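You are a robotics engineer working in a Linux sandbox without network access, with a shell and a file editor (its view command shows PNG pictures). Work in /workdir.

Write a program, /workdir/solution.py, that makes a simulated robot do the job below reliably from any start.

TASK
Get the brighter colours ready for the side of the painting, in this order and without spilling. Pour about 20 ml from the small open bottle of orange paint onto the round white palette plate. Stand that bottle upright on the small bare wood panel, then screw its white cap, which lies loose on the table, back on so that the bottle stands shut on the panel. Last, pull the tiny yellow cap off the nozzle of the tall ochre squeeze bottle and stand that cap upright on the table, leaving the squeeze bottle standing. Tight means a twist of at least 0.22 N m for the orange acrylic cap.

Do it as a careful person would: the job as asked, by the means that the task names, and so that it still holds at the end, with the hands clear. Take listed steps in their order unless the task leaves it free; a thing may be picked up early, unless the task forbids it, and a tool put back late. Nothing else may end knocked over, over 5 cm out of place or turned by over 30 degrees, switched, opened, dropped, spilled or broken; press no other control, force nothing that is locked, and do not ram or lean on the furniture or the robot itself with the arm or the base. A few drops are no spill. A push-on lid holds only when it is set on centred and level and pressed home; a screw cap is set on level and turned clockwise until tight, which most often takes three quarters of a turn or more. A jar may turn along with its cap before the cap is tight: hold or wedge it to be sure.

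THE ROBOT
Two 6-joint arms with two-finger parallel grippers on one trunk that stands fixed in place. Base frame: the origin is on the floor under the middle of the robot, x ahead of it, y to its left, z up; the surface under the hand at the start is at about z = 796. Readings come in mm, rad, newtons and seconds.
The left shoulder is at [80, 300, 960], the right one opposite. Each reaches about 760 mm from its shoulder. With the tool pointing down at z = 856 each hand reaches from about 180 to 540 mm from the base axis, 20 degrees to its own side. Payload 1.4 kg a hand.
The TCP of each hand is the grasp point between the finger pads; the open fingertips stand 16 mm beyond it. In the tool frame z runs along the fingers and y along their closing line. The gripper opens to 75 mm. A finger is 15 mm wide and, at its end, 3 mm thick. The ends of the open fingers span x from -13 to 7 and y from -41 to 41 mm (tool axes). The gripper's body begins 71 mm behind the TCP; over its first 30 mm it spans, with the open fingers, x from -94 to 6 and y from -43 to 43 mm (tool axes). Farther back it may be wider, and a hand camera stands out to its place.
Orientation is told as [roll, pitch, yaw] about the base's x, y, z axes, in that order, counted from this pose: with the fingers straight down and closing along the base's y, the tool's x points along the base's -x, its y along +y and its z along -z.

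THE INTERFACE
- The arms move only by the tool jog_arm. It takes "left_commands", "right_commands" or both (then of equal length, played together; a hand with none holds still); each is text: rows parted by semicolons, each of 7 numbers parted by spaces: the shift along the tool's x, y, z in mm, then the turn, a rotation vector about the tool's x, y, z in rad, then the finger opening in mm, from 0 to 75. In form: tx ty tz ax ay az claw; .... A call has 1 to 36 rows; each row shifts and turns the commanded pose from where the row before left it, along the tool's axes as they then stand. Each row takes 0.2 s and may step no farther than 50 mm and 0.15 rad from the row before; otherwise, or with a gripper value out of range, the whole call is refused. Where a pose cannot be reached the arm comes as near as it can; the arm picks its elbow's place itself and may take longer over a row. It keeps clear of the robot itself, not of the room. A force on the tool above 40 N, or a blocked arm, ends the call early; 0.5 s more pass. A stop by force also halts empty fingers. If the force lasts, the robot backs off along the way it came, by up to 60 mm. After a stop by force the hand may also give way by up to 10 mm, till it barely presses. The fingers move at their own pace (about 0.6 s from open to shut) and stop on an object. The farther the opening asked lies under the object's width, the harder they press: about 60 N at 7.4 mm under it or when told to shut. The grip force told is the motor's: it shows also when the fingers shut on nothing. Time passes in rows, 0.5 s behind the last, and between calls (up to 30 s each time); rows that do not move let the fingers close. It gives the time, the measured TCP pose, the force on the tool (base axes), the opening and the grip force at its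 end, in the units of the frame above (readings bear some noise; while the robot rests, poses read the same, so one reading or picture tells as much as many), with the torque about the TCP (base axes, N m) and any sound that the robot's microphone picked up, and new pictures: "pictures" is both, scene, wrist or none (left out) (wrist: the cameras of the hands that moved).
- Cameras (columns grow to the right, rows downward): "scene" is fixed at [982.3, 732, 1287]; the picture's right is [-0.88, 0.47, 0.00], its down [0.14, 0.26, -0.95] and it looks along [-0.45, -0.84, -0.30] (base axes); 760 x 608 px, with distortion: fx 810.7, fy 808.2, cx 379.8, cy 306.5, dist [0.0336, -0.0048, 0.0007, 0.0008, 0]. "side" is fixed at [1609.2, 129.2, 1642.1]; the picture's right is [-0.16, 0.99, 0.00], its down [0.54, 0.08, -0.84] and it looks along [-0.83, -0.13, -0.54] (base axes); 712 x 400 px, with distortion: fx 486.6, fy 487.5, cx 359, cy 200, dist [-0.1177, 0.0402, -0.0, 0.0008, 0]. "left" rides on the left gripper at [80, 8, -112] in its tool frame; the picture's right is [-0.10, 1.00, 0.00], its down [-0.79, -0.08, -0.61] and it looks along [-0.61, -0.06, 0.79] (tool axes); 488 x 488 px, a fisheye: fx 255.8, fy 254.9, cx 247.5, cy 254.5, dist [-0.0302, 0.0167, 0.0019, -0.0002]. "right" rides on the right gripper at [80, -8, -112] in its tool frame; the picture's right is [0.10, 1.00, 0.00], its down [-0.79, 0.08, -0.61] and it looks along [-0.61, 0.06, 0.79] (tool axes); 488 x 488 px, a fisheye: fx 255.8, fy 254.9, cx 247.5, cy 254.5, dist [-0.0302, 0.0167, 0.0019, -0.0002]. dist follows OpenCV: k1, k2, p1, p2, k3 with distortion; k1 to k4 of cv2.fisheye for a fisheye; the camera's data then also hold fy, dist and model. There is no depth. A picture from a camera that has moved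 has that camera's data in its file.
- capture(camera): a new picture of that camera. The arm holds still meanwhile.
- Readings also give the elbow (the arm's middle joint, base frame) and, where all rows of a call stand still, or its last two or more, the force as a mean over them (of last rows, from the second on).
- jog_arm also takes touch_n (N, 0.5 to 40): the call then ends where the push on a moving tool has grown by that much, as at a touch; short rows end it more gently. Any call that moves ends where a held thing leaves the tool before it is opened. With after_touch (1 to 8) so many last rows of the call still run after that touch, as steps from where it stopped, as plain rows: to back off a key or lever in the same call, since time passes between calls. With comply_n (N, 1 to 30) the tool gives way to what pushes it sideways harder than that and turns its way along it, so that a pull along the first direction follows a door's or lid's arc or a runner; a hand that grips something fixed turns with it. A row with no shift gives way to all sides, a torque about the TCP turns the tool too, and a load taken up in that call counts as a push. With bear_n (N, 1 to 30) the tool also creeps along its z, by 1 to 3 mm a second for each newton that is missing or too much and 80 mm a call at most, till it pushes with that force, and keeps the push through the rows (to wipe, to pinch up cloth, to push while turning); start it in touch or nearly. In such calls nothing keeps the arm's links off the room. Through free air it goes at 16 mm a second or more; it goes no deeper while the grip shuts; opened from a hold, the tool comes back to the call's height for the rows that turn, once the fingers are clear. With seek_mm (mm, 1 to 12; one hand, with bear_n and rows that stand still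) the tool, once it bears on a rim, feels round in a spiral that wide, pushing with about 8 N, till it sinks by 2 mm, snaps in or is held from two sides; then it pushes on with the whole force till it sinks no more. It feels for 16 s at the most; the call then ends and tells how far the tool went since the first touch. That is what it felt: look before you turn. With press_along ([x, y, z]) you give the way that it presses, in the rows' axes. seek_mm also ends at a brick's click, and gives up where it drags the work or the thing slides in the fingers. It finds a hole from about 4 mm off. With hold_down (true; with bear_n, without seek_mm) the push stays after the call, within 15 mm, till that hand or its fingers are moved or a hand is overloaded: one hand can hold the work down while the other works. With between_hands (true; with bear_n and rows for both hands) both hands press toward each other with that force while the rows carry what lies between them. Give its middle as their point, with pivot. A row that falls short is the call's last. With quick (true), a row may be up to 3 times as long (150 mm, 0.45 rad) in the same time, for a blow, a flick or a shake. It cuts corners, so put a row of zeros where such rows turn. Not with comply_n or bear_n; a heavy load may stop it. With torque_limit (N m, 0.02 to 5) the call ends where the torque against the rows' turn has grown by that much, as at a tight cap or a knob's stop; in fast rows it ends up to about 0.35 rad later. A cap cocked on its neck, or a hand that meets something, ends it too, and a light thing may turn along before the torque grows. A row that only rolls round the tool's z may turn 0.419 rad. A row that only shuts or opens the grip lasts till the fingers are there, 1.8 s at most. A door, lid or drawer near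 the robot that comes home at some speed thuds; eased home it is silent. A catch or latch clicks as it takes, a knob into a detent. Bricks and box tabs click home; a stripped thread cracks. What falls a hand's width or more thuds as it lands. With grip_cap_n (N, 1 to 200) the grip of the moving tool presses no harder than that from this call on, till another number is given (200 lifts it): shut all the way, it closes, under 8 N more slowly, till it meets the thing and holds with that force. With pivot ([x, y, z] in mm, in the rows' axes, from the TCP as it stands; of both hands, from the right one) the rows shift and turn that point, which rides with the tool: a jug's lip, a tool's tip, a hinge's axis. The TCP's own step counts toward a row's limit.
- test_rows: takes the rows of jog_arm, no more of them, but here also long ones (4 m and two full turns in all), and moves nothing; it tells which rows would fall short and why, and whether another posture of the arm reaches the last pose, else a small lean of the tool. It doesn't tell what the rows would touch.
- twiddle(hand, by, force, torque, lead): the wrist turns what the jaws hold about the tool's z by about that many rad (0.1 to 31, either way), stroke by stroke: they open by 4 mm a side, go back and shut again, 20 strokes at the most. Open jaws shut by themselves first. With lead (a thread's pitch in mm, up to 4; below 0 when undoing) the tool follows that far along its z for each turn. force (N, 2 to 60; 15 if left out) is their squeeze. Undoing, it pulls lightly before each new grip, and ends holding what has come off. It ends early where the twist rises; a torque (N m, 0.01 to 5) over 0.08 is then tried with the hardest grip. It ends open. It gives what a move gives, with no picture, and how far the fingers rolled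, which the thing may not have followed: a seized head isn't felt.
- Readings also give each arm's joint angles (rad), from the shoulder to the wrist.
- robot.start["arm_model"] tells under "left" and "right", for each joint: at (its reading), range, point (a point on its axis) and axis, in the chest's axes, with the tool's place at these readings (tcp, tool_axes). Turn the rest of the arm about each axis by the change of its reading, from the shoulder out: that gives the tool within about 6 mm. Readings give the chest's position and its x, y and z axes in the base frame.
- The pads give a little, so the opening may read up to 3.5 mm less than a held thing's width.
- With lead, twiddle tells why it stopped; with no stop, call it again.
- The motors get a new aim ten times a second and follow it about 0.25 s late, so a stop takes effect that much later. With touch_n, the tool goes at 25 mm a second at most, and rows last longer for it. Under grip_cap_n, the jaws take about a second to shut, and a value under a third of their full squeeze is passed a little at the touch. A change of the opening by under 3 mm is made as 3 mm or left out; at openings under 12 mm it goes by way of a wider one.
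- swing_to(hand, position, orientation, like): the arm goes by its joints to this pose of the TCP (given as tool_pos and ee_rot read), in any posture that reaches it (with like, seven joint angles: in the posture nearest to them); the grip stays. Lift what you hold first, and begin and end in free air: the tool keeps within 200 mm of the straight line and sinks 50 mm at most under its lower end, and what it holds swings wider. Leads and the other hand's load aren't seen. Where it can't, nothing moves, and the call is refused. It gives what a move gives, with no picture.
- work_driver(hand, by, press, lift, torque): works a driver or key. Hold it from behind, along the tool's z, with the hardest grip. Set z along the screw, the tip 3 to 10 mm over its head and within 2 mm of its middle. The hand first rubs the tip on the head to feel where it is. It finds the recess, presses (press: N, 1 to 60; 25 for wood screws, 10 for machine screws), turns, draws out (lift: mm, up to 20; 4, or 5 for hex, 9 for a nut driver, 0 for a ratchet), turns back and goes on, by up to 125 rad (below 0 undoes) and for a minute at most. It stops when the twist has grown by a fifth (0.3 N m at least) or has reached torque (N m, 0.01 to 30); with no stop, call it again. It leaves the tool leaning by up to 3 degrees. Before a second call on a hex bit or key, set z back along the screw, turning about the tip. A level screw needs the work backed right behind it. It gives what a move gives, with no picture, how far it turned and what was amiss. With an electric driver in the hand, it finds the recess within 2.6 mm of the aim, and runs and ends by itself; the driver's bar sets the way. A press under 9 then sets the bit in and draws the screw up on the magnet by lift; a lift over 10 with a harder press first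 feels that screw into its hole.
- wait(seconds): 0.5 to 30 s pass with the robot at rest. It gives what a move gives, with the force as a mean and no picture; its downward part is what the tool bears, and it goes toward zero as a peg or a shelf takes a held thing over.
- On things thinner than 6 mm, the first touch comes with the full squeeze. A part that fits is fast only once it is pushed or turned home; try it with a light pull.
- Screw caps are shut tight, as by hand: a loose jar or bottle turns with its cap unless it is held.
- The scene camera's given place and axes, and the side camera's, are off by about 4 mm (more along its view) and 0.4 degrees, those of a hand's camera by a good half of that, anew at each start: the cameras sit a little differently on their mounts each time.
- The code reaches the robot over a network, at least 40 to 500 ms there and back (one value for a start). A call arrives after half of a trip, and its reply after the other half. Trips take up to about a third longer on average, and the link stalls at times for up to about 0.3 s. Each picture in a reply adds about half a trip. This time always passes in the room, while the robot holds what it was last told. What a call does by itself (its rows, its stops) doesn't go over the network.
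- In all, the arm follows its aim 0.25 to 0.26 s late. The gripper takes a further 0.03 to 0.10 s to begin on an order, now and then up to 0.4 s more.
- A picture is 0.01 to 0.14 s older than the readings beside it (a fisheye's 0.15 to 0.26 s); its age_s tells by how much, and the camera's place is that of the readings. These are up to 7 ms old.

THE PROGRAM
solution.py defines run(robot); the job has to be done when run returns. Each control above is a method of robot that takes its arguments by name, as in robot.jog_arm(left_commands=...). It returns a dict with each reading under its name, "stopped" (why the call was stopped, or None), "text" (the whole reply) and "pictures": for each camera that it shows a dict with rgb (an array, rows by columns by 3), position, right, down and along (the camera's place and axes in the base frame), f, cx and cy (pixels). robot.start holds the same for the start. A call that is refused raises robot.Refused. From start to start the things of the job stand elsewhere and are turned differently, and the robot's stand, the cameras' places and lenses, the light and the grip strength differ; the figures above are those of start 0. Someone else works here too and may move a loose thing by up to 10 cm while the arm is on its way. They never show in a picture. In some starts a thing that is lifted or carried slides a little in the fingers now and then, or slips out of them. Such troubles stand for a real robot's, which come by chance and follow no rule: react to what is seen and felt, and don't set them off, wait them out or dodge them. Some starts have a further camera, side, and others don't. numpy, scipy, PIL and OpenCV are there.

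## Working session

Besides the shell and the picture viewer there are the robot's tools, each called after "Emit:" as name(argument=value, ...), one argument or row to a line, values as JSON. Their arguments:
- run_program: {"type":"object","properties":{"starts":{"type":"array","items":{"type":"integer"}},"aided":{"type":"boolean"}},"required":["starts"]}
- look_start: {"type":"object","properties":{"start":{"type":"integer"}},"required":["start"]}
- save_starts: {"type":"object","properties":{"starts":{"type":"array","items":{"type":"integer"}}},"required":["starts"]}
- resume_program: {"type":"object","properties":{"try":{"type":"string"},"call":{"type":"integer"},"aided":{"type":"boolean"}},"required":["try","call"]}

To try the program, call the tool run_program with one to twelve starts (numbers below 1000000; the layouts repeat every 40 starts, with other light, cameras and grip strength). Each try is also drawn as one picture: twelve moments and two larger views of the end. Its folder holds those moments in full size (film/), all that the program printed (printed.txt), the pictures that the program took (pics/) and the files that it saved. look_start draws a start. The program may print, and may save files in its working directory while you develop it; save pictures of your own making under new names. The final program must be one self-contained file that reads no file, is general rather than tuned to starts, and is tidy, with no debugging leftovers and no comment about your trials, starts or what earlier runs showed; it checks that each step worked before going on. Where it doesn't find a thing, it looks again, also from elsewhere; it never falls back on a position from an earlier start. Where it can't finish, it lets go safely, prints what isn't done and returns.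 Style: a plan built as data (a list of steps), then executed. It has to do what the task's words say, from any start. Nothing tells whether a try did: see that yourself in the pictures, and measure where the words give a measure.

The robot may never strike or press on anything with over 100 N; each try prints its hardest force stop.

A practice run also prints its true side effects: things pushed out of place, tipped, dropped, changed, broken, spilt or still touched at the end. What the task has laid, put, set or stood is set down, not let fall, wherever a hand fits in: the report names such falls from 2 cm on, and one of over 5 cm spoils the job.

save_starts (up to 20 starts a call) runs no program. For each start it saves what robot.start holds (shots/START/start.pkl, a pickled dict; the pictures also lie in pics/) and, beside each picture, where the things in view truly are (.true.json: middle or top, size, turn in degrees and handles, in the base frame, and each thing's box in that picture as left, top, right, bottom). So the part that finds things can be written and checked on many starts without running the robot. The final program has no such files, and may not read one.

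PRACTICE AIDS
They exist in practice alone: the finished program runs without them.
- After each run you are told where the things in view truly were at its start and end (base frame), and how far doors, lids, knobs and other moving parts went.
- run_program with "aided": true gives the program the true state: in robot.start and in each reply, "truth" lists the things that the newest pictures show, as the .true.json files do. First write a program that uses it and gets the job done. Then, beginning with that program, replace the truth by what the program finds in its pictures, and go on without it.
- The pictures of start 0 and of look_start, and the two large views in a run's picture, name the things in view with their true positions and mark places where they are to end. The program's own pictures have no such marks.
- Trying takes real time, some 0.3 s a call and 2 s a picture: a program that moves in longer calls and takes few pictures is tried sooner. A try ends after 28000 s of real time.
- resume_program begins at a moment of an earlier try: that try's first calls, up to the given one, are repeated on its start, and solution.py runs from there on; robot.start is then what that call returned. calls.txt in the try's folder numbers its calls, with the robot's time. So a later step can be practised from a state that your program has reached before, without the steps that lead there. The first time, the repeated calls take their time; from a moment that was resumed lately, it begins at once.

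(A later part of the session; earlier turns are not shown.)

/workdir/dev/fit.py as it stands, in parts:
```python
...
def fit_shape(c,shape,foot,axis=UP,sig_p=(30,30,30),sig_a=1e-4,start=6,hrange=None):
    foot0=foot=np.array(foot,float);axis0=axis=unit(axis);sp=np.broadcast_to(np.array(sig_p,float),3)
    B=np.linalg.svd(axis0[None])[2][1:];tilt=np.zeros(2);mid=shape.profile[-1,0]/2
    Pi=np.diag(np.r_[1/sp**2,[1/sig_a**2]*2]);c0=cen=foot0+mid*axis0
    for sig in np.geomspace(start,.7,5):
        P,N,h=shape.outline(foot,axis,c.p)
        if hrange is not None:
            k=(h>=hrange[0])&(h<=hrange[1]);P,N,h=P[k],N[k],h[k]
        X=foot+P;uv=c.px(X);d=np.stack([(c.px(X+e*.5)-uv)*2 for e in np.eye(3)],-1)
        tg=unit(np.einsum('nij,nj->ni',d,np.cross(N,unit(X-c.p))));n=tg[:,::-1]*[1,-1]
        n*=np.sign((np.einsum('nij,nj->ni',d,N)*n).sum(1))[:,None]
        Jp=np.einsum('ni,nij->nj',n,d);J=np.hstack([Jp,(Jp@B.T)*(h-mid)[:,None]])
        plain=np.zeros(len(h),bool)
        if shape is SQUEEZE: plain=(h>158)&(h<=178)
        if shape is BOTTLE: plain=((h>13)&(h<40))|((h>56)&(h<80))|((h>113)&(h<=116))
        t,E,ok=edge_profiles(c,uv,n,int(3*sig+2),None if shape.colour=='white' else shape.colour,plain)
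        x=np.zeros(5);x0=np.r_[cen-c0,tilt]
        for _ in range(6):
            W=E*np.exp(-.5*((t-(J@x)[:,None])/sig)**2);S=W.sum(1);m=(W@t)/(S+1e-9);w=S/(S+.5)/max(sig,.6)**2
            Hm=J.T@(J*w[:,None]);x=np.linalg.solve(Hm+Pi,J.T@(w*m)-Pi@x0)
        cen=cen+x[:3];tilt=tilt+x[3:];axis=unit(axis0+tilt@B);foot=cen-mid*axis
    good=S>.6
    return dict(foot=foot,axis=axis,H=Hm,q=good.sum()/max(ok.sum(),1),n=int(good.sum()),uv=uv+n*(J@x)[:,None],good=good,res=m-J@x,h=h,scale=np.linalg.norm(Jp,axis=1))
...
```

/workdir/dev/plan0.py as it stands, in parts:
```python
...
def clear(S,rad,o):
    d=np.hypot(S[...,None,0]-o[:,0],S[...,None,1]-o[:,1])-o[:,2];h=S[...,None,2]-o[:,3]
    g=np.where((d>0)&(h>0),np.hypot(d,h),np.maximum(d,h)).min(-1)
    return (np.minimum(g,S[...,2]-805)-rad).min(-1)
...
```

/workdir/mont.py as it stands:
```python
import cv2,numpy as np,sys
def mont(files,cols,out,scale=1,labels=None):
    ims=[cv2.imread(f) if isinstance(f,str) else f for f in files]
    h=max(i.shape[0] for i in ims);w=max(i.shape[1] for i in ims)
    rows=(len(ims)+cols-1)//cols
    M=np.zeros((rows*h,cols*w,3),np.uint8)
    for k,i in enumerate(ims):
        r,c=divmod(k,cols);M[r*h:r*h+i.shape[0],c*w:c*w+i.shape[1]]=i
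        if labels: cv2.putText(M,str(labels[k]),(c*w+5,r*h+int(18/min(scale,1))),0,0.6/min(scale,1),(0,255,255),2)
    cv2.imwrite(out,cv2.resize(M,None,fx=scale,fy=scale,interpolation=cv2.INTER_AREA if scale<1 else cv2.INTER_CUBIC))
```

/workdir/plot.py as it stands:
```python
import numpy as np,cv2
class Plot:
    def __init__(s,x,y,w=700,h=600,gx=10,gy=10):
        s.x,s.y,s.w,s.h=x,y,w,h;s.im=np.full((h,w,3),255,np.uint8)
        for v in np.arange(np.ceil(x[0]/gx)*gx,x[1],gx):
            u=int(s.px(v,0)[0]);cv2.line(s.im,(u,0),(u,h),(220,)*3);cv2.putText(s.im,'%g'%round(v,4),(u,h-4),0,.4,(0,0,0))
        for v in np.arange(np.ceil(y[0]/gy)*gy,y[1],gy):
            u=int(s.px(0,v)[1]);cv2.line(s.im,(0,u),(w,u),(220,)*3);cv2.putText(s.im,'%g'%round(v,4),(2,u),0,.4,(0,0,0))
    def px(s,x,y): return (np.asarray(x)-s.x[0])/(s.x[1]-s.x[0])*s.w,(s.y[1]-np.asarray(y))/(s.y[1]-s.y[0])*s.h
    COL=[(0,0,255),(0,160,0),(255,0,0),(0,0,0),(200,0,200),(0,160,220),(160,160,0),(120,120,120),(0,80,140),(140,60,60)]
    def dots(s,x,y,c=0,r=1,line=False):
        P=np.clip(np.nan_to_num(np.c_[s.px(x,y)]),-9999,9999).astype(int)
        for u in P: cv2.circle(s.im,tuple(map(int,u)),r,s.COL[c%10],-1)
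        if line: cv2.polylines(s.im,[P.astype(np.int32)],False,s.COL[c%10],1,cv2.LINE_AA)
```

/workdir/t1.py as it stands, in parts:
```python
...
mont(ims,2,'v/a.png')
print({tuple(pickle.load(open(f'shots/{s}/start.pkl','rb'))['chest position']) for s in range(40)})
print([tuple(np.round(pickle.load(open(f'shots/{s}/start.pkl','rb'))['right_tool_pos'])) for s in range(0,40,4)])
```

View /workdir/v/a.png

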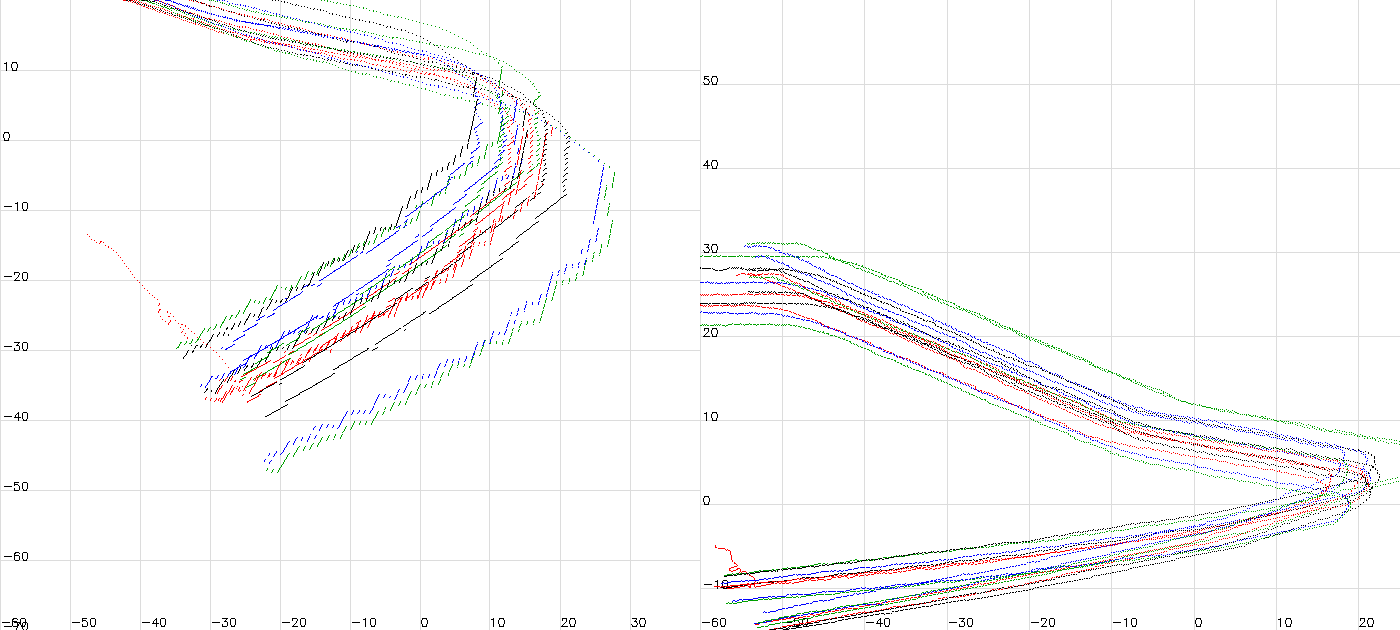

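```bash
mkdir -p /workdir/src; cd /workdir/src
cat > 00_head.py <<'E'
"""Pour orange paint on the palette, shut its bottle on the panel, uncap the squeeze bottle.

The arms' readings are some degrees off the truth, so a Kalman filter learns the joint
offsets and the cameras' mounts from the room's straight lines and from the outlines of
the things, and tracks those things. PLAN, at the end of the file, lists the steps.

Lengths are in mm and poses are 4 x 4 matrices in the base frame, unless told otherwise.
"""
from collections import namedtuple

import cv2
import numpy as np
from scipy.spatial.transform import Rotation

HANDS = ("left", "right")
UP = np.array([0.0, 0.0, 1.0])
TABLE_Z, PAINTING_Z, PANEL_Z = 800.0, 805.0, 809.0
OPEN = 75.0


class Failed(Exception):
    """A step did not have its effect."""


# ---------------------------------------------------------------- geometry

def unit(v):
    v = np.asarray(v, float)
    return v / (np.linalg.norm(v, axis=-1, keepdims=True) + 1e-12)


def ramp(x, a, b):
    """0 at a, 1 at b, and constant beyond them."""
    return np.clip((x - a) / (b - a), 0, 1)


def band(x, a, b, c, d):
    return np.minimum(ramp(x, a, b), ramp(x, d, c))


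def rot(vector):
    return Rotation.from_rotvec(np.asarray(vector, float)).as_matrix()


def rotvec(matrix):
    return Rotation.from_matrix(matrix).as_rotvec()


def pose(position=(0, 0, 0), axes=np.eye(3)):
    position, axes = np.asarray(position, float), np.asarray(axes, float)
    result = np.zeros(np.broadcast_shapes(position.shape[:-1], axes.shape[:-2]) + (4, 4))
    result[..., :3, :3], result[..., :3, 3], result[..., 3, 3] = axes, position, 1
    return result


def inverse(a):
    return np.linalg.inv(a)


def carry(a, points):
    """Points given in frame a, in the frame that a is given in."""
    return np.asarray(points, float) @ a[:3, :3].T + a[:3, 3]


def nudge(a, change):
    """Shift a pose by change[:3] and turn it in place by change[3:]."""
    return pose(a[:3, 3] + change[:3], rot(change[3:]) @ a[:3, :3])


def difference(a, b):
    """The change that nudges b to a."""
    return np.r_[a[:3, 3] - b[:3, 3], rotvec(a[:3, :3] @ b[:3, :3].T)]


def shifted(a, by):
    return pose(a[:3, 3] + by, a[:3, :3])


def swung(a, centre, vector):
    """A pose turned about a point."""
    turn = rot(vector)
    return pose(centre + turn @ (a[:3, 3] - centre), turn @ a[:3, :3])


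def between(a, b, count):
    """Evenly spaced poses from a (left out) to b."""
    change, share = difference(b, a), np.arange(1, count + 1)[:, None] / count
    return pose(a[:3, 3] + share * change[:3], rot(share * change[3:]) @ a[:3, :3])


def level(heading):
    """The level unit vector at a heading in degrees."""
    return np.array([np.cos(np.radians(heading)), np.sin(np.radians(heading)), 0])


def aim(heading, dip):
    """Axes of a tool that points along a heading, dip degrees below level, jaws level."""
    along = level(heading) * np.cos(np.radians(dip)) - UP * np.sin(np.radians(dip))
    across = level(heading + 90)
    return np.column_stack([np.cross(across, along), across, along])


def lean(a):
    """Degrees between a frame's z axis and the vertical."""
    return np.degrees(np.arccos(np.clip(a[2, 2], -1, 1)))


def spread(shift, turn):
    """Standard deviations of a pose from mm and degrees."""
    return np.r_[np.broadcast_to(shift, 3), np.radians(np.broadcast_to(turn, 3))]
E
cat > 10_kin.py <<'E'


# ---------------------------------------------------------------- the arms' build

SHOULDER = {"left": np.array([60.0, 300, 960]), "right": np.array([60.0, -300, 960])}
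HIP, UPPER_ARM, FOREARM, WRIST_LINK, ELBOW_BEND = 20.0, 264.0, 252.2, 74.0, 0.2402
WRIST_IN_TOOL = np.array([-44.0, 0, -166.3])
JOINT_LOW = np.array([-2.5, -1.536, 0.45, -1.536, -1.536, -2.059])
JOINT_HIGH = np.array([2.5, 2.059, 3.054, 1.536, 1.536, 2.059])

# Spheres (x, y, z, radius; tool axes) round one finger, and round the body and its camera.
FINGER_SPHERES = np.array([(0, 3, 8, 8), (-6, 5, -12, 13), (-18, 9, -34, 21),
                           (-30, 14, -56, 28), (-70, 10, -70, 22)], float)
BODY_SPHERES = np.array([(-20, 25, -86, 28), (-20, -25, -86, 28), (-68, 25, -86, 28),
                         (-68, -25, -86, 28), (-44, 0, -118, 36), (-44, 0, -160, 38),
                         (15, 0, -130, 12), (45, 0, -126, 12), (86, 0, -119, 20)], float)


def link(joints, angle):
    """Unit vectors in the arm's plane, at an angle from the vertical."""
    out = np.stack([np.cos(joints[..., 0]), np.sin(joints[..., 0]), 0 * angle], -1)
    return np.sin(angle)[..., None] * out + np.cos(angle)[..., None] * UP


def joint_points(hand, joints):
    """The shoulder, the elbow, the forearm's end and the wrist."""
    _, second, third, fourth = np.moveaxis(joints[..., :4], -1, 0)
    shoulder = SHOULDER[hand] + HIP * link(joints, 0 * second + np.pi / 2)
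    elbow = shoulder + UPPER_ARM * link(joints, second)
    end = elbow + FOREARM * link(joints, second + third - ELBOW_BEND)
    return shoulder, elbow, end, end + WRIST_LINK * link(joints, second + third + fourth)


def forward(hand, joints):
    """Tool poses of joint angles."""
    angles = np.stack([joints[..., 0], joints[..., 1:4].sum(-1), -joints[..., 4]], -1)
    axes = Rotation.from_euler("ZYX", angles).as_matrix() @ rot(joints[..., 5:] * UP)
    return pose(joint_points(hand, joints)[3] - axes @ WRIST_IN_TOOL, axes)


def solve(hand, tools):
    """Joint angles of tool poses, and the rad left to the nearest limit (below 0: no reach)."""
    wrist = tools[..., :3, 3] + tools[..., :3, :3] @ WRIST_IN_TOOL - SHOULDER[hand]
    first = np.arctan2(wrist[..., 1], wrist[..., 0])
    local = rot(-first[..., None] * UP) @ tools[..., :3, :3]
    side = np.arcsin(np.clip(local[..., 1, 2], -1, 1))
    pitch = np.arctan2(local[..., 0, 2], local[..., 2, 2]) % (2 * np.pi)
    out = np.hypot(wrist[..., 0], wrist[..., 1]) - HIP - WRIST_LINK * np.sin(pitch)
    up = wrist[..., 2] - WRIST_LINK * np.cos(pitch)
    cosine = (out ** 2 + up ** 2 - UPPER_ARM ** 2 - FOREARM ** 2) / (2 * UPPER_ARM * FOREARM)
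    bend = np.arccos(np.clip(cosine, -1, 1))
    second = np.arctan2(out, up) - np.arctan2(FOREARM * np.sin(bend),
                                              UPPER_ARM + FOREARM * np.cos(bend))
    third = bend + ELBOW_BEND
    rolled = rot(side[..., None] * [1, 0, 0]) @ rot(pitch[..., None] * [0, -1, 0]) @ local
    roll = np.arctan2(rolled[..., 1, 0], rolled[..., 0, 0])
    joints = np.stack([first, second, third, pitch - second - third, side, roll], -1)
    margin = np.minimum(joints - JOINT_LOW, JOINT_HIGH - joints).min(-1)
    return joints, margin - np.maximum(cosine - 1, 0)


def arm_spheres(hand, joints):
    """Spheres round the links of an arm."""
    shoulder, elbow, end, wrist = joint_points(hand, joints)
    forearm = joints[..., 1] + joints[..., 2]
    knee = elbow + 60 * link(joints, forearm - np.pi / 2) + 50 * link(joints, forearm)
    motor = link(joints, forearm + joints[..., 3] - np.pi / 2)
    centres = [shoulder + (elbow - shoulder) * share for share in (0.4, 0.6, 0.8, 1)]
    centres += [knee + (end - knee) * share for share in (0, 0.25, 0.5, 0.75, 1)]
    centres += [wrist + 45 * motor, (end + wrist) / 2 + 40 * motor]
    radii = np.array([36, 36, 36, 48, 45, 34, 34, 34, 42, 42, 36.0])
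    centres = np.stack(centres, -2)
    return np.concatenate([centres, 0 * centres[..., :1] + radii[:, None]], -1)


def hand_spheres(opening):
    finger = FINGER_SPHERES + [0, opening / 2, 0, 0]
    return np.vstack([finger, finger * [1, -1, 1, 1], BODY_SPHERES])


def read_pose(reply, hand):
    axes = Rotation.from_euler("xyz", reply[hand + "_ee_rot"]).as_matrix()
    return pose(reply[hand + "_tool_pos"], axes @ aim(0, 90))
E
cat > 20_view.py <<'E'


# ---------------------------------------------------------------- pictures

def sample(image, pixels):
    """The image's values at an array of (column, row) places."""
    flat = pixels.reshape(-1, 2).astype(np.float32)
    padded = np.vstack([flat, np.zeros((1024 - len(flat) % 1024, 2), np.float32)])
    values = cv2.remap(image, padded.reshape(-1, 1024, 2), None, cv2.INTER_LINEAR,
                       borderMode=cv2.BORDER_REPLICATE)
    return values.reshape((-1,) + image.shape[2:])[:len(flat)].reshape(
        pixels.shape[:-1] + image.shape[2:])


def white_gain(rgb):
    """Channel gains that make the picture's commonest pale colour neutral."""
    colours = cv2.blur(rgb, (5, 5)).reshape(-1, 3)[::7].astype(float) + 1
    logs = np.log(colours[(colours.min(1) > 60) & (colours.max(1) < 245)])
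    logs -= logs.mean(1, keepdims=True)
    cast = np.zeros(3)
    for width in (0.15, 0.08, 0.06):
        near = logs[np.abs(logs - cast).max(1) < width]
        if len(near):
            cast = np.median(near, 0)
    return np.exp(-cast).astype(np.float32)


class View:
    """One picture, with its lens, its camera's pose and maps of the colours that matter."""

    def __init__(self, name, picture):
        self.name, self.rgb = name, picture["rgb"]
        left, _, right = np.linalg.svd(
            np.column_stack([picture[axis] for axis in ("right", "down", "along")]))
        self.told = self.pose = pose(picture["position"], left @ right)
        self.focal = np.array([picture["f"], picture.get("fy", picture["f"])])
        self.centre = np.array([picture["cx"], picture["cy"]])
        self.dist = np.array(picture.get("dist", np.zeros(5)), float)
        self.fisheye = picture.get("model") == "fisheye"

        self.image = self.rgb.astype(np.float32) * white_gain(self.rgb)
        smooth = cv2.GaussianBlur(self.image, (0, 0), 0.8)
        hue, sat, value = cv2.split(cv2.cvtColor(smooth / 255, cv2.COLOR_RGB2HSV))
        hue, lit = np.where(hue > 300, hue - 360, hue), ramp(value, 0.06, 0.12)
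        self.logs = np.log(smooth + 10)
        self.like = {
            "orange": band(hue, -2, 5, 22, 28) * ramp(sat, 0.3, 0.45) * lit,
            "ochre": band(hue, 37, 41, 56, 64) * ramp(sat, 0.2, 0.28) * lit,
            "wood": band(hue, 18, 24, 38, 42) * band(sat, 0.15, 0.23, 0.55, 0.7) * lit,
            "blue": band(hue, 195, 205, 235, 250) * ramp(sat, 0.3, 0.45),
            "white": ramp(sat, 0.26, 0.18) * ramp(value, 0.2, 0.35),
        }

        self.clear = np.zeros(self.rgb.shape[:2], np.float32)
        self.clear[3:-3, 3:-3] = 1
        if self.fisheye:
            rows, columns = np.indices(self.clear.shape)
            self.clear *= np.hypot(columns - self.centre[0], rows - self.centre[1]) < 1.04 * self.focal[0]
        self.framed = self.clear.copy()

    @property
    def eye(self):
        return self.pose[:3, 3]

    def lens(self, local):
        """Pixels of points given in the camera's axes."""
        k = self.dist
        if self.fisheye:
            off = np.hypot(local[..., 0], local[..., 1]) + 1e-9
            angle = np.minimum(np.arctan2(off, local[..., 2]), 1.5)
            square = angle * angle
            gain = 1 + square * (k[0] + square * (k[1] + square * (k[2] + square * k[3])))
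            return local[..., :2] * (angle * gain / off)[..., None] * self.focal + self.centre
        depth = np.maximum(local[..., 2], 1e-3)
        x, y = np.clip(local[..., 0] / depth, -1, 1), np.clip(local[..., 1] / depth, -1, 1)
        square = x * x + y * y
        gain = 1 + square * (k[0] + square * (k[1] + square * k[4]))
        bent = np.stack([x * gain + 2 * k[2] * x * y + k[3] * (square + 2 * x * x),
                         y * gain + 2 * k[3] * x * y + k[2] * (square + 2 * y * y)], -1)
        return bent * self.focal + self.centre

    def pixel(self, points):
        return self.lens((np.asarray(points, float) - self.eye) @ self.pose[:3, :3])

    def ray(self, pixels):
        """Unit directions of pixels, in the base frame."""
        flat = (pixels - self.centre) / self.focal
        for _ in range(8):
            if self.fisheye:
                angle = np.linalg.norm(flat, axis=-1, keepdims=True)
                local = np.concatenate([flat * np.sinc(angle / np.pi), np.cos(angle)], -1)
            else:
                local = np.concatenate([flat, np.ones_like(flat[..., :1])], -1)
            flat = flat + (pixels - self.lens(local)) / self.focal
        return unit(local) @ self.pose[:3, :3].T

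    def hide(self, points, rim=2):
        """Leave out of all later fits what lies in the convex outline of some points."""
        hull = cv2.convexHull(np.round(self.pixel(points)).astype(np.int32))
        cv2.fillConvexPoly(self.clear, hull, 0)
        cv2.polylines(self.clear, [hull], True, 0, 2 * rim + 1)


Fit = namedtuple("Fit", "pose information share count")


def fit_room(view, span):
    """The turn of the room's straight lines as seen, up to span degrees off the base's axes."""
    grey = cv2.cvtColor(view.rgb, cv2.COLOR_RGB2GRAY).astype(np.float32)
    grey = np.clip(grey * 230 / np.percentile(grey, 98), 0, 255).astype(np.uint8)
    found = cv2.createLineSegmentDetector(cv2.LSD_REFINE_STD, 0.8, 0.6, 1.0).detect(grey)[0]
    if found is None:
        return None
    lines = found.reshape(-1, 2, 2).astype(float)
    length = np.linalg.norm(lines[:, 0] - lines[:, 1], axis=1)
    usable = (length > 9) & (sample(cv2.erode(view.clear, np.ones((7, 7))), lines.mean(1)) > 0.5)
    if usable.sum() < 10:
        return None
    ends, length = view.ray(lines[usable]), length[usable]
    normal, middle = unit(np.cross(ends[:, 0], ends[:, 1])), unit(ends.sum(1))
    leverage = np.maximum(np.sqrt(1 - middle ** 2), 0.2)

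    steps = np.arange(-np.ceil(span), span + 0.1)
    turns = np.stack(np.meshgrid(steps, steps, steps), -1).reshape(-1, 3)
    turns = rot(np.radians(turns[np.linalg.norm(turns, axis=1) <= span]))
    misses = (np.abs(normal @ turns) / leverage).min(-1) / np.hypot(0.012, 0.3 / length)
    axes = turns[(np.exp(-0.5 * misses ** 2) @ np.minimum(length, 60)).argmax()]

    index = np.arange(len(length))
    for noise in [0.006] * 5 + [0.003] * 10:
        sigma = np.hypot(noise, 0.25 / length)
        misses = normal @ axes / leverage
        nearest = np.abs(misses).argmin(1)
        miss = misses[index, nearest]
        slope = np.cross(axes.T[nearest], normal) / leverage[index, nearest, None]
        weight = (1 + (miss / sigma / 2) ** 2) ** -2 / sigma ** 2
        information = slope.T @ (slope * weight[:, None]) + np.eye(3) * 100
        axes = rot(-np.linalg.solve(information, slope.T @ (weight * miss))) @ axes
    full = np.eye(6) * 1e-8
    full[3:, 3:] = information / 4
    agree = np.abs(miss) < 2.5 * sigma
    return Fit(pose(view.eye, axes), full, agree.mean(), agree.sum())


def edge_strength(view, pixels, normals, reach, colour, plain):
    """How much like the edge of a thing the picture looks along each outward normal."""
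    steps = np.arange(-reach - 2, reach + 2.01, 0.5)
    places = pixels[:, None] + steps[:, None] * normals[:, None]
    along = (normals[:, ::-1] * [1, -1])[:, None]
    values = 16 * np.sqrt(sum(sample(view.image, places + k * along) for k in (-1, 0, 1)) / 3 + 8)
    change = np.zeros(values.shape[:2], np.float32)
    change[:, 1:-1] = ((values[:, 2:] - values[:, :-2]) ** 2).sum(-1)
    strength = (change / (cv2.blur(change, (13, 1)) + 40)) ** 2
    if colour in view.like and colour != "white":
        inside = sample(view.like[colour], places - 2 * normals[:, None])
        outside = sample(view.like[colour], places + 2.5 * normals[:, None])
        strength *= np.where(plain[:, None], 0.3, 0.04 + inside * (1 - 0.8 * outside))
    return steps, strength


def fit_outline(view, shape, guess, slack, reach=5.0):
    """Move a shape from a guessed pose, within slack, till its outline lies on edges."""
    prior = np.diag(np.r_[slack, 0.4] ** -2.0)
    place, swell = guess, 0.0
    for sigma in np.geomspace(reach, 0.7, 5):
        points, outward, plain = shape.outline(place, view.eye)
        seen = sample(view.framed if shape.own else view.clear, view.pixel(points)) > 0.5
        if seen.sum() < 8:
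            return None
        points, outward, plain = points[seen], outward[seen], plain[seen]
        pixels = view.pixel(points)
        motion = np.stack([10 * (view.pixel(points + 0.1 * axis) - pixels) for axis in np.eye(3)], -1)
        tangents = np.einsum("nij,nj->ni", motion, np.cross(outward, unit(points - view.eye)))
        normals = unit(tangents)[:, ::-1] * [1, -1]
        normals *= np.sign(np.einsum("ni,nij,nj->n", normals, motion, outward))[:, None]
        shift = np.einsum("ni,nij->nj", normals, motion)
        slope = np.column_stack([shift, np.cross(points - place[:3, 3], shift), np.ones(len(shift))])
        steps, strength = edge_strength(view, pixels + swell * normals, normals,
                                        int(3 * sigma + 2), shape.colour, plain)
        so_far, change = np.r_[difference(place, guess), swell], np.zeros(7)
        for _ in range(6):
            votes = strength * np.exp(-0.5 * ((steps - (slope @ change)[:, None]) / sigma) ** 2)
            support = votes.sum(1)
            weight = support / (support + 0.5) / sigma ** 2
            information = slope.T @ (slope * weight[:, None]) + prior
            wanted = votes @ steps / (support + 1e-9)
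            change = np.linalg.solve(information, slope.T @ (weight * wanted) - prior @ so_far)
        place, swell = nudge(place, change[:6]), swell + change[6]
    good = support > 0.6
    information = inverse(inverse(information)[:6, :6])
    return Fit(place, information, good.sum() / max(seen.sum(), len(seen) / 2), good.sum())
E
cat > 30_shapes.py <<'E'


# ---------------------------------------------------------------- the things' shapes

class Turned:
    """A solid of revolution about z, from its (height, radius) profile; the origin is mid-way up."""
    own = False
    turns = (0,)

    def __init__(self, colour, profile, spacing, plain=()):
        self.colour, self.spacing, self.plain = colour, spacing, plain
        self.profile = np.array(profile, float)
        self.height, self.radius = self.profile[:, 0].max(), self.profile[:, 1].max()

    def radius_at(self, height):
        heights = self.profile[:, 0] + np.arange(len(self.profile)) * 1e-4
        return np.interp(height, heights, self.profile[:, 1], left=-1, right=-1)

    def outline(self, place, eye):
        """Points on the outline seen from eye, their outward normals, and which lack the colour."""
        axis = place[:3, 2]
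        foot = place[:3, 3] - axis * self.height / 2
        eye_height = (eye - foot) @ axis
        toward = unit(eye - foot - eye_height * axis)
        distance = (eye - foot) @ toward
        rows = []
        for (low, r0), (high, r1) in zip(self.profile[:-1], self.profile[1:]):
            if high - low < 1.5:
                continue
            flare = (r1 - r0) / (high - low)
            spacing = self.spacing / (2 if r0 < 0.7 * self.radius else 1)
            count = max(1, round(np.hypot(high - low, r1 - r0) / spacing))
            for share in (np.arange(count) + 0.5) / count:
                height, radius = low + share * (high - low), r0 + share * (r1 - r0)
                cosine = (radius + flare * (eye_height - height)) / distance
                if abs(cosine) < 1:
                    rows += [(height, radius, side * np.arccos(cosine), flare, 0) for side in (-1, 1)]
        for height, radius in self.profile:
            count = max(12, int(8 * radius / self.spacing))
            rows += [(height, radius, (k + 0.5) * 2 * np.pi / count, 0, 1) for k in range(count)]
        height, radius, angle, flare, ring = np.array(rows).T
        radial = np.cos(angle)[:, None] * toward + np.sin(angle)[:, None] * np.cross(axis, toward)
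        points = foot + height[:, None] * axis + radius[:, None] * radial
        across = np.cross(points - eye, np.cross(axis, radial))
        across *= np.sign((across * radial).sum(1))[:, None]
        outward = unit(np.where(ring[:, None] > 0, across, radial - flare[:, None] * axis))

        depths = np.linspace(-1, 1, 81)
        depths *= np.abs(depths) * self.radius * 3
        free = np.ones(len(points), bool)
        for gap in np.array([1, 4]) * max(0.15, self.radius * 0.006):
            beside = points + gap * outward
            line = (beside - foot)[:, None] + depths[:, None] * unit(beside - eye)[:, None]
            along = line @ axis
            off = np.sqrt(np.maximum((line * line).sum(-1) - along * along, 0))
            free &= ~(off < self.radius_at(along)).any(1)
        plain = np.zeros(len(points), bool)
        for low, high in self.plain:
            plain |= (height > low) & (height <= high)
        return points[free], outward[free], plain[free]

    def hull(self, place):
        ring = np.array([level(heading) for heading in range(0, 360, 20)])
        return carry(place, np.vstack([radius * ring + (height - self.height / 2) * UP
                                       for height, radius in self.profile]))


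def polyline(corners, spacing):
    """Evenly spread points along a chain of corners, and the chain's direction at each."""
    points, tangents = [], []
    for a, b in zip(corners[:-1], corners[1:]):
        count = max(1, round(np.linalg.norm(b - a) / spacing))
        points += [a + (b - a) * (k + 0.5) / count for k in range(count)]
        tangents += [unit(b - a)] * count
    return np.array(points), np.array(tangents)


class Board:
    """A flat rectangular board; the origin is in its middle."""
    own = False
    turns = range(0, 180, 12)

    def __init__(self, colour, width, length, height):
        self.colour, self.height, self.radius = colour, height, min(width, length) / 2
        signs = np.array([(1, 1, 1), (-1, 1, 1), (-1, -1, 1), (1, -1, 1), (1, 1, 1)])
        self.corners = signs * [width / 2, length / 2, height / 2]

    def outline(self, place, eye):
        points, tangents = polyline(carry(place, self.corners), 6)
        outward = np.cross(tangents, place[:3, 2])
        facing = ((eye - points) * outward).sum(1) > 0
        return points - facing[:, None] * self.height * place[:3, 2], outward, facing & False

    def hull(self, place):
        return carry(place, np.vstack([self.corners, self.corners * [1, 1, -1]]))


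class Fingers:
    """The ends of the two fingers as their own hand's camera sees them; the origin is the TCP."""
    own, colour = True, "black"
    EDGE = np.array([(-30, 0, -19.4), (-7, 0, 14.7), (4, 0, 15.8),
                     (4.4, 3.4, 15.2), (5, 6.8, -12), (5.5, 19, -42)], float)

    def __init__(self, opening):
        self.opening = opening

    def outline(self, place, eye):
        points, outward = [], []
        for mirror in ([1, 1, 1], [1, -1, 1]):
            corners = carry(place, (self.EDGE + [0, self.opening / 2, 0]) * mirror)
            along, tangents = polyline(corners, 2)
            points.append(along)
            outward.append(mirror[1] * unit(np.cross(tangents, along - eye)))
        points = np.vstack(points)
        return points, np.vstack(outward), np.zeros(len(points), bool)

    def hulls(self, place):
        """Convex point sets that cover the fingers and the gripper's body."""
        tip = np.vstack([self.EDGE[:5], (5, 0, -12)])
        root = np.vstack([self.EDGE[[0, 4]], (-25, 0, -12), (5, 0, -12), (6, 0, -60), (6, 27, -58),
                          (6, 27, -68), (-60, 0, -62)])
        sets = [(part + [0, self.opening / 2, 0]) * [1, side, 1] for part in (tip, root) for side in (1, -1)]
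        sets.append([(7, y, z) for y in (-50, -25, 0, 25, 50) for z in (-60, -100)])
        sets.append([(-8, y, z) for y in (-36, 36) for z in (-90, -130, -180)])
        return [carry(place, points) for points in sets]


BOTTLE = Turned("orange", [(0, 21), (4, 23.8), (92, 23.8), (96.5, 22.3), (114.5, 13.3), (114.5, 14.7),
                           (116.7, 14.7), (116.7, 11.8), (133, 11.8)],
                4, plain=[(13, 40), (56, 80), (113, 117)])
SQUEEZE_PROFILE = [(0, 29.6), (3.2, 31.5), (144, 31.5), (154.5, 26.3), (158.6, 23.2), (165.5, 13),
                   (165.5, 14.5), (179.2, 14.5), (179.2, 9), (183.9, 8), (188, 4.9), (199.5, 3.3)]
SQUEEZE = Turned("ochre", SQUEEZE_PROFILE + [(199.5, 4.3), (210.3, 4.4)], 6, plain=[(158, 178)])
CAP = Turned("white", [(0, 15), (16, 15)], 2.5)
TIP = Turned("ochre", [(0, 4.3), (10.8, 4.4)], 1)
PLATE = Turned("white", [(25, 121), (26, 121)], 12)
ROLL = Turned("white", [(0, 40), (279, 40)], 9)
PAIL = Turned("blue", [(0, 72), (112, 88)], 9)
PANEL = Board("wood", 127, 152, 9)


def likeness(view, shape, places):
    """For a shape standing at each place (x, y, z, turn): how well it matches the picture."""
    scores = np.full(len(places), -1.0)
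    toward = view.eye - places[:, :3]
    heading = np.arctan2(toward[:, 1], toward[:, 0])
    distance = np.linalg.norm(toward, axis=1)
    if isinstance(shape, Board):
        groups, heading = np.zeros(len(places)), places[:, 3]
    else:
        groups = np.round(np.degrees(np.arcsin(toward[:, 2] / distance)) / 8) + 100 * np.round(2 * np.log(distance))
    depth = max(shape.radius / 6, 1.5)
    like = cv2.GaussianBlur(view.like[shape.colour], (0, 0), 1)
    for group in np.unique(groups):
        index = np.flatnonzero(groups == group)
        eye = [np.hypot(*toward[index, :2].T).mean(), 0, toward[index, 2].mean()]
        points, outward, plain = shape.outline(pose(), 1e4 * UP if isinstance(shape, Board) else np.array(eye))
        pick = np.flatnonzero(~plain)
        pick = pick[np.argsort(np.arctan2(points[pick, 1], points[pick, 2] - points[pick, 0]))][::max(1, len(pick) // 32)]
        turn = rot(heading[index, None] * UP).transpose(0, 2, 1)
        inner, outer = (view.pixel(places[index, None, :3] + (points[pick] + side * depth * outward[pick]) @ turn)
                        for side in (-1, 1))
        seen = sample(view.clear, inner) * sample(view.clear, outer)
        if shape.colour == "white":
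            step = sample(view.logs, inner) - sample(view.logs, outer)
            cooler = np.clip((step[..., 2] - step[..., 1]) / 0.05, -1, 1)
            match = sample(like, inner) * (0.5 * ramp(np.abs(step[..., 1]), 0.02, 0.12) + 0.5 * cooler * sample(like, outer))
        else:
            match = sample(like, inner) - sample(like, outer)
        scores[index] = (match * seen).sum(1) / np.maximum(seen.sum(1), 0.7 * len(pick))
    return scores


def search(view, shape, floor, centre, radius, tries=3):
    """Fits of a shape that stands at height floor near centre, as (merit, fit), the best first."""
    steps = np.arange(-radius, radius, max(shape.radius / 5, 2))
    x, y, turn = (v.ravel() for v in np.meshgrid(centre[0] + steps, centre[1] + steps, np.radians(shape.turns)))
    places = np.column_stack([x, y, 0 * x + floor + shape.height / 2, turn])
    pixels = view.pixel(places[:, :3])
    pad = view.focal[0] * shape.radius / np.linalg.norm(places[:, :3] - view.eye, axis=1)
    usable = (np.abs(pixels - view.centre) < view.centre + pad[:, None]).all(1)
    usable &= (pad > 5) & (pad < view.focal[0]) & (np.hypot(x - centre[0], y - centre[1]) < radius)
    places = places[usable]
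    if not len(places):
        return []
    scores, found = likeness(view, shape, places), []
    for _ in range(tries):
        best = scores.argmax()
        if scores[best] < 0.1:
            break
        guess = pose(places[best, :3], rot(places[best, 3] * UP))
        fit = fit_outline(view, shape, guess, spread([25, 25, 8], [1, 1, 10]), 4)
        if fit:
            found.append((scores[best] + fit.share, fit))
        scores[np.linalg.norm(places[:, :3] - places[best, :3], axis=1) < 2 * shape.radius] = -1
    return sorted(found, key=lambda entry: -entry[0])
E
cd ..; cat > core.py <<'E'
import glob,pickle,json,time,sys
for _f in sorted(glob.glob('/workdir/src/*.py')): exec(compile(open(_f).read(),_f,'exec'))
from mont import mont
from plot import Plot
np.set_printoptions(suppress=True,precision=2,linewidth=170)
def bgr(a): return np.ascontiguousarray(a[...,::-1])
def T0(s):
    T={}
    for f in glob.glob(f'/workdir/shots/{s}/pics/*.true.json'):
        for t in json.load(open(f))['things']: T[t['name']]=t
    return T
def shot(s): return pickle.load(open(f'/workdir/shots/{s}/start.pkl','rb'))
def draw(im,view,shape,place,col=(0,255,0),k=1,o=(0,0)):
    for u in view.pixel(shape.outline(place,view.eye)[0]): cv2.circle(im,tuple(np.round(((u-o)*k+(k-1)/2)*16).astype(int).tolist()),12,col,-1,cv2.LINE_AA,4)
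def crop(view,c,half,k,fits=()):
    u=np.round(view.pixel(c)).astype(int)-half;im=cv2.warpAffine(bgr(view.rgb),np.array([[k,0,-u[0]*k+(k-1)/2],[0,k,-u[1]*k+(k-1)/2]],float),(int(2*half*k),)*2,flags=cv2.INTER_CUBIC)
    for i,(sh,pl) in enumerate(fits): draw(im,view,sh,pl,[(0,255,0),(255,0,255),(255,255,0)][i%3],k,u)
    return im
E
cat > t3.py <<'E'
from core import *
from scipy.optimize import least_squares
q=np.random.default_rng(0).uniform(JOINT_LOW,JOINT_HIGH,(5,6))*[.3,.5,1,1,1,1];print(abs(solve('left',forward('left',q))[0]-q).max(1))
r=shot(0);print(solve('right',read_pose(r,'right')),r['right_joint angles'])
V=[]
for s in range(40):
  r=shot(s)
  for h in HANDS:
    v=View(h,r['pictures'][h]);v.pose=inverse(read_pose(r,h))@v.pose;V.append(v)
F=Fingers(75);t=time.time()
fits=[fit_outline(v,F,pose(),spread(3,.3),6) for v in V];print((time.time()-t)/80)
P=np.array([f.pose[:3,3] for f in fits]);print(P[0::2].mean(0),P[0::2].std(0),P[1::2].mean(0),P[1::2].std(0),np.sort([f.share for f in fits]).round(2))
ims=[crop(V[i],[0,0,-10],110,3,[(F,fits[i].pose)]) for i in (0,1,14,15)]
for i in (1,3):
  v=V[i]
  for H in F.hulls(fits[i].pose): v.hide(H)
  ims.append(cv2.resize((bgr(v.rgb)*(1+0*v.clear[...,None])+(1-v.clear[...,None])*[0,0,90]).clip(0,255).astype(np.uint8),(660,660)))
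mont(ims,3,'v/a.png',.8)
E
python3 t3.py
```

```text
[3.14 0.   0.   6.28 0.  ]
(array([ 0.  ,  0.47,  1.63,  1.05, -0.01, -0.  ]), np.float64(0.4903288267669563)) [0.005, 0.468, 0.0, 1.628, 1.045, 1.578, -0.003]
0.007932481169700623
[ 1.44 -1.31  0.89] [2.3  1.78 2.71] [ 1.12 -0.78  0.29] [1.89 1.13 2.73] [0.88 0.94 0.95 0.95 0.95 0.95 0.95 0.96 0.96 0.96 0.96 0.97 0.97 0.97 0.97 0.97 0.97 0.97 0.97 0.97 0.97 0.97 0.98 0.98 0.98 0.98 0.98 0.99 0.99 0.99 0.99 0.99 0.99
 0.99 0.99 0.99 0.99 0.99 0.99 1.   1.   1.   1.   1.   1.   1.   1.   1.   1.   1.   1.   1.   1.   1.   1.   1.   1.   1.   1.   1.   1.   1.   1.   1.   1.   1.
 1.   1.   1.   1.   1.   1.   1.   1.   1.   1.   1.   1.   1.   1.  ]
```

View /workdir/v/a.png

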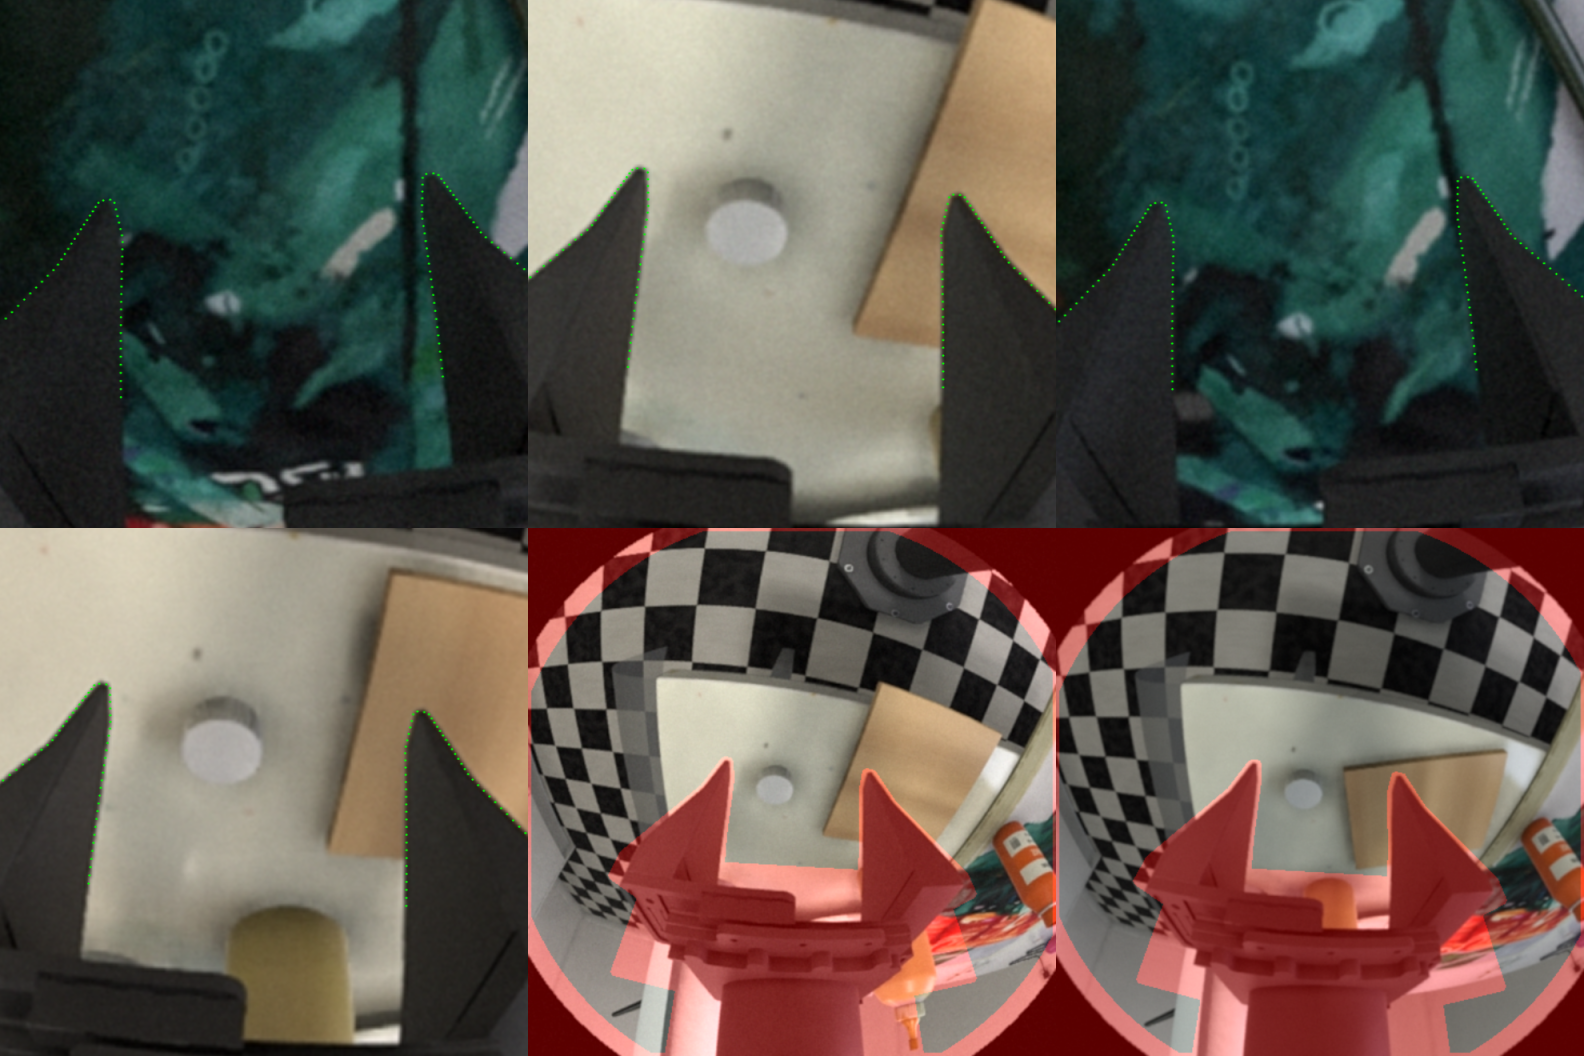

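```bash
cd /workdir; cat > t4.py <<'E'
from core import *
for s in (32,7):
  L=pickle.load(open(f'runs/007_start{s}/log.pkl','rb'))
  for h in HANDS:
    P=[r for t,r in L[1:] if t==h];D=[];E=[];G=[]
    for r in P:
      v=View(h,r['pictures'][h]);T=read_pose(r,h);M=inverse(T)@v.told;D.append(np.r_[M[:3,3],np.degrees(rotvec(M[:3,:3]))])
      q=np.array(r[h+'_joint angles']);q=np.r_[q[0],q[1],q[3],q[4],q[5]-np.pi/2,q[6]];
      qs=solve(h,T)[0];
      if abs(qs[4]+q[4])<abs(qs[4]-q[4]):q[4]*=-1
      E.append(np.degrees(qs-q));M=inverse(forward(h,q))@v.told;G.append(np.r_[M[:3,3],np.degrees(rotvec(M[:3,:3]))])
    print(s,h,np.mean(D,0),np.std(D,0));print('   ik-q',np.mean(E,0),np.std(E,0),'cam vs fk',np.std(G,0))
print(r[h+'_joint angles'],qs);print(r['text'][:1500]);print({k:v for k,v in r['pictures'][h].items() if k!='rgb'})
E
python3 t4.py
```

```text
32 left [  79.54    8.5  -112.36  -28.42  -31.35   91.72] [0.47 0.49 0.26 0.05 0.06 0.04]
   ik-q [-38.16   0.01   0.01  -0.02  -0.01  -4.29] [24.5   0.04  0.07  0.09  0.08 92.55] cam vs fk [162.26 190.79 165.78  22.24  45.47  89.78]
32 right [  79.37   -7.29 -111.72  -30.55  -27.67   81.06] [0.3  0.21 0.26 0.05 0.04 0.03]
   ik-q [-0.01  0.01 -0.03  0.02 -0.01  0.01] [0.04 0.08 0.14 0.11 0.05 0.05] cam vs fk [0.31 0.27 0.3  0.06 0.07 0.06]
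7 left [  79.5     7.06 -111.85  -28.4   -31.32   91.69] [0.41 0.35 0.27 0.05 0.06 0.03]
   ik-q [-45.43   0.04  -0.03   0.02   0.01  22.58] [28.86  0.05  0.06  0.07  0.06 58.79] cam vs fk [108.39 139.8  102.3   32.54  61.73  94.58]
7 right [  79.73   -8.1  -112.03  -30.54  -27.63   81.08] [0.31 0.31 0.21 0.08 0.05 0.05]
   ik-q [ 0.02 -0.01  0.02 -0.01 -0.02  0.02] [0.04 0.05 0.08 0.08 0.07 0.05] cam vs fk [0.3  0.24 0.2  0.08 0.06 0.06]
[0.85, -0.075, 0.0, 1.705, 0.925, 2.072, -0.222] [ 0.85 -0.08  1.71  0.92 -0.5  -0.22]
time: 123.5
left_tool_pos: [398.4, 303.3, 885.6]
left_ee_rot: [0.009, -0.009, 0.0]
left_wrist_force: [0.2, 0.5, 0.4]
left_mean force: [0.16, 0.34, -0.49]
left_wrist_torque: [-0.02, 0.0, 0.0]
left_finger_gap: 75.0
left_grip_force: 0.1
left_joint angles: [-0.005, 0.464, 0.0, 1.628, 1.04, 1.58, -0.003]
left_elbow: [198.0, 300.9, 1196.2]
right_tool_pos: [345.1, -109.0, 1065.7]
right_ee_rot: [-0.611, -0.47, 1.068]
right_wrist_force: [2.0, 0.8, 2.0]
right_mean force: [2.43, 1.98, 1.93]
right_wrist_torque: [-0.04, 0.04, 0.05]
right_finger_gap: 75.0
right_grip_force: 0.1
right_joint angles: [0.85, -0.075, 0.0, 1.705, 0.925, 2.072, -0.222]
right_elbow: [60.0, -299.8, 1222.9]
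right joints allow a turn about the tool's z of: [2.443, -1.92]
chest position: [0.1, 0.0, 959.9]
chest axes: [[1.0, 0.0, 0.0], [0.0, 1.0, 0.0], [0.0, 0.0, 1.0]]
{'position': array([ 239. , -181.9, 1115.4]), 'right': array([-0.63,  0.54, -0.55]), 'down': array([-0.12,  0.63,  0.76]), 'along': array([ 0.76,  0.55, -0.33]), 'f': 255.8, 'cx': 247.5, 'cy': 254.5, 'fy': 254.9, 'dist': array([-0.03,  0.02,  0.  , -0.  ]), 'model': 'fisheye', 'age_s': 0.247}
```

```bash
cd /workdir; ls runs/004_start1 runs/004_start1/pics | head -50; cat dev/e3.py; cat > t5.py <<'E'
from core import *
L=pickle.load(open('runs/004_start1/log.pkl','rb'))
P=[(t,r) for t,r in L if 'scene' in r.get('pictures',{})];print([t for t,_ in P])
ims=[crop(View('scene',r['pictures']['scene']),[740,-152,860],130,1.5) for t,r in P]
k=np.linspace(0,len(ims)-1,12).astype(int);mont([ims[i] for i in k],4,'v/a.png',1,[P[i][0] for i in k])
E
python3 t5.py
```

```text
runs/004_start1:
calls.txt
film
film.png
log.pkl
pics
printed.txt
solution.py

runs/004_start1/pics:
000_left.json
000_left.png
000_right.json
000_right.png
000_scene.json
000_scene.png
000_side.json
000_side.png
001_right.json
001_right.png
001_scene.json
001_scene.png
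002_right.json
002_right.png
002_scene.json
002_scene.png
003_right.json
003_right.png
003_scene.json
003_scene.png
004_right.json
004_right.png
004_scene.json
004_scene.png
005_left.json
005_left.png
005_scene.json
005_scene.png
008_right.json
008_right.png
008_scene.json
008_scene.png
009_left.json
009_left.png
010_right.json
010_right.png
010_scene.json
010_scene.png
011_left.json
011_left.png
def run(robot):
    t=truth(robot.start)
    a=Arm(robot,'right');l=Arm(robot,'left')
    b=np.array(t['orange acrylic bottle']['centre']);c=np.array(t['palette plate']['centre'])
    dip=18;R=aim(30,dip);g=np.array([b[0],b[1],885]);h=np.array([np.cos(.52),np.sin(.52),0])
    a.go(pose([380,-280,960],DOWN),pose([400,-200,1050],aim(20,40)),pose(g-90*h+[0,0,60],R),pose(g-70*h,R))
    a.go(pose(g+5*h,R),step=10)
    a.go(a.cmd,claw=0,grip_cap_n=40,hold=6)
    a.go(pose(g+[0,0,100],R),step=10)
    tilts=[0,20,40,50,60]+list(range(70,90,2))
    Ts=pour_poses(np.array([640,90,905]),30,dip,110,tilts,68)
    a.go(Ts[0],step=15,turn=.06)
    for ti,T in zip(tilts,Ts):
        r=a.go(T,turn=.06,hold=8 if ti>65 else 0,pictures='scene' if ti>65 else None);keep(r,ti)
        tt=truth(r);print(ti,r['time'],tt['orange acrylic bottle']['tilt'],end='; ')
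    a.go(*Ts[::-3],Ts[0],pictures='both');keep(a.last,'back')
    for i in range(3):
        robot.wait(seconds=5);keep(robot.capture(camera='scene'),'w')
    dump()
['pre', 'at', 'grip', 'lift', 'left', 0, 20, 40, 45, 48, 51, 54, 57, 60, 63, 66, 69, 72, 75, 78, 81, 84, 87, 90, 93, 96, 99, 102, 105, 108, 'back']
```

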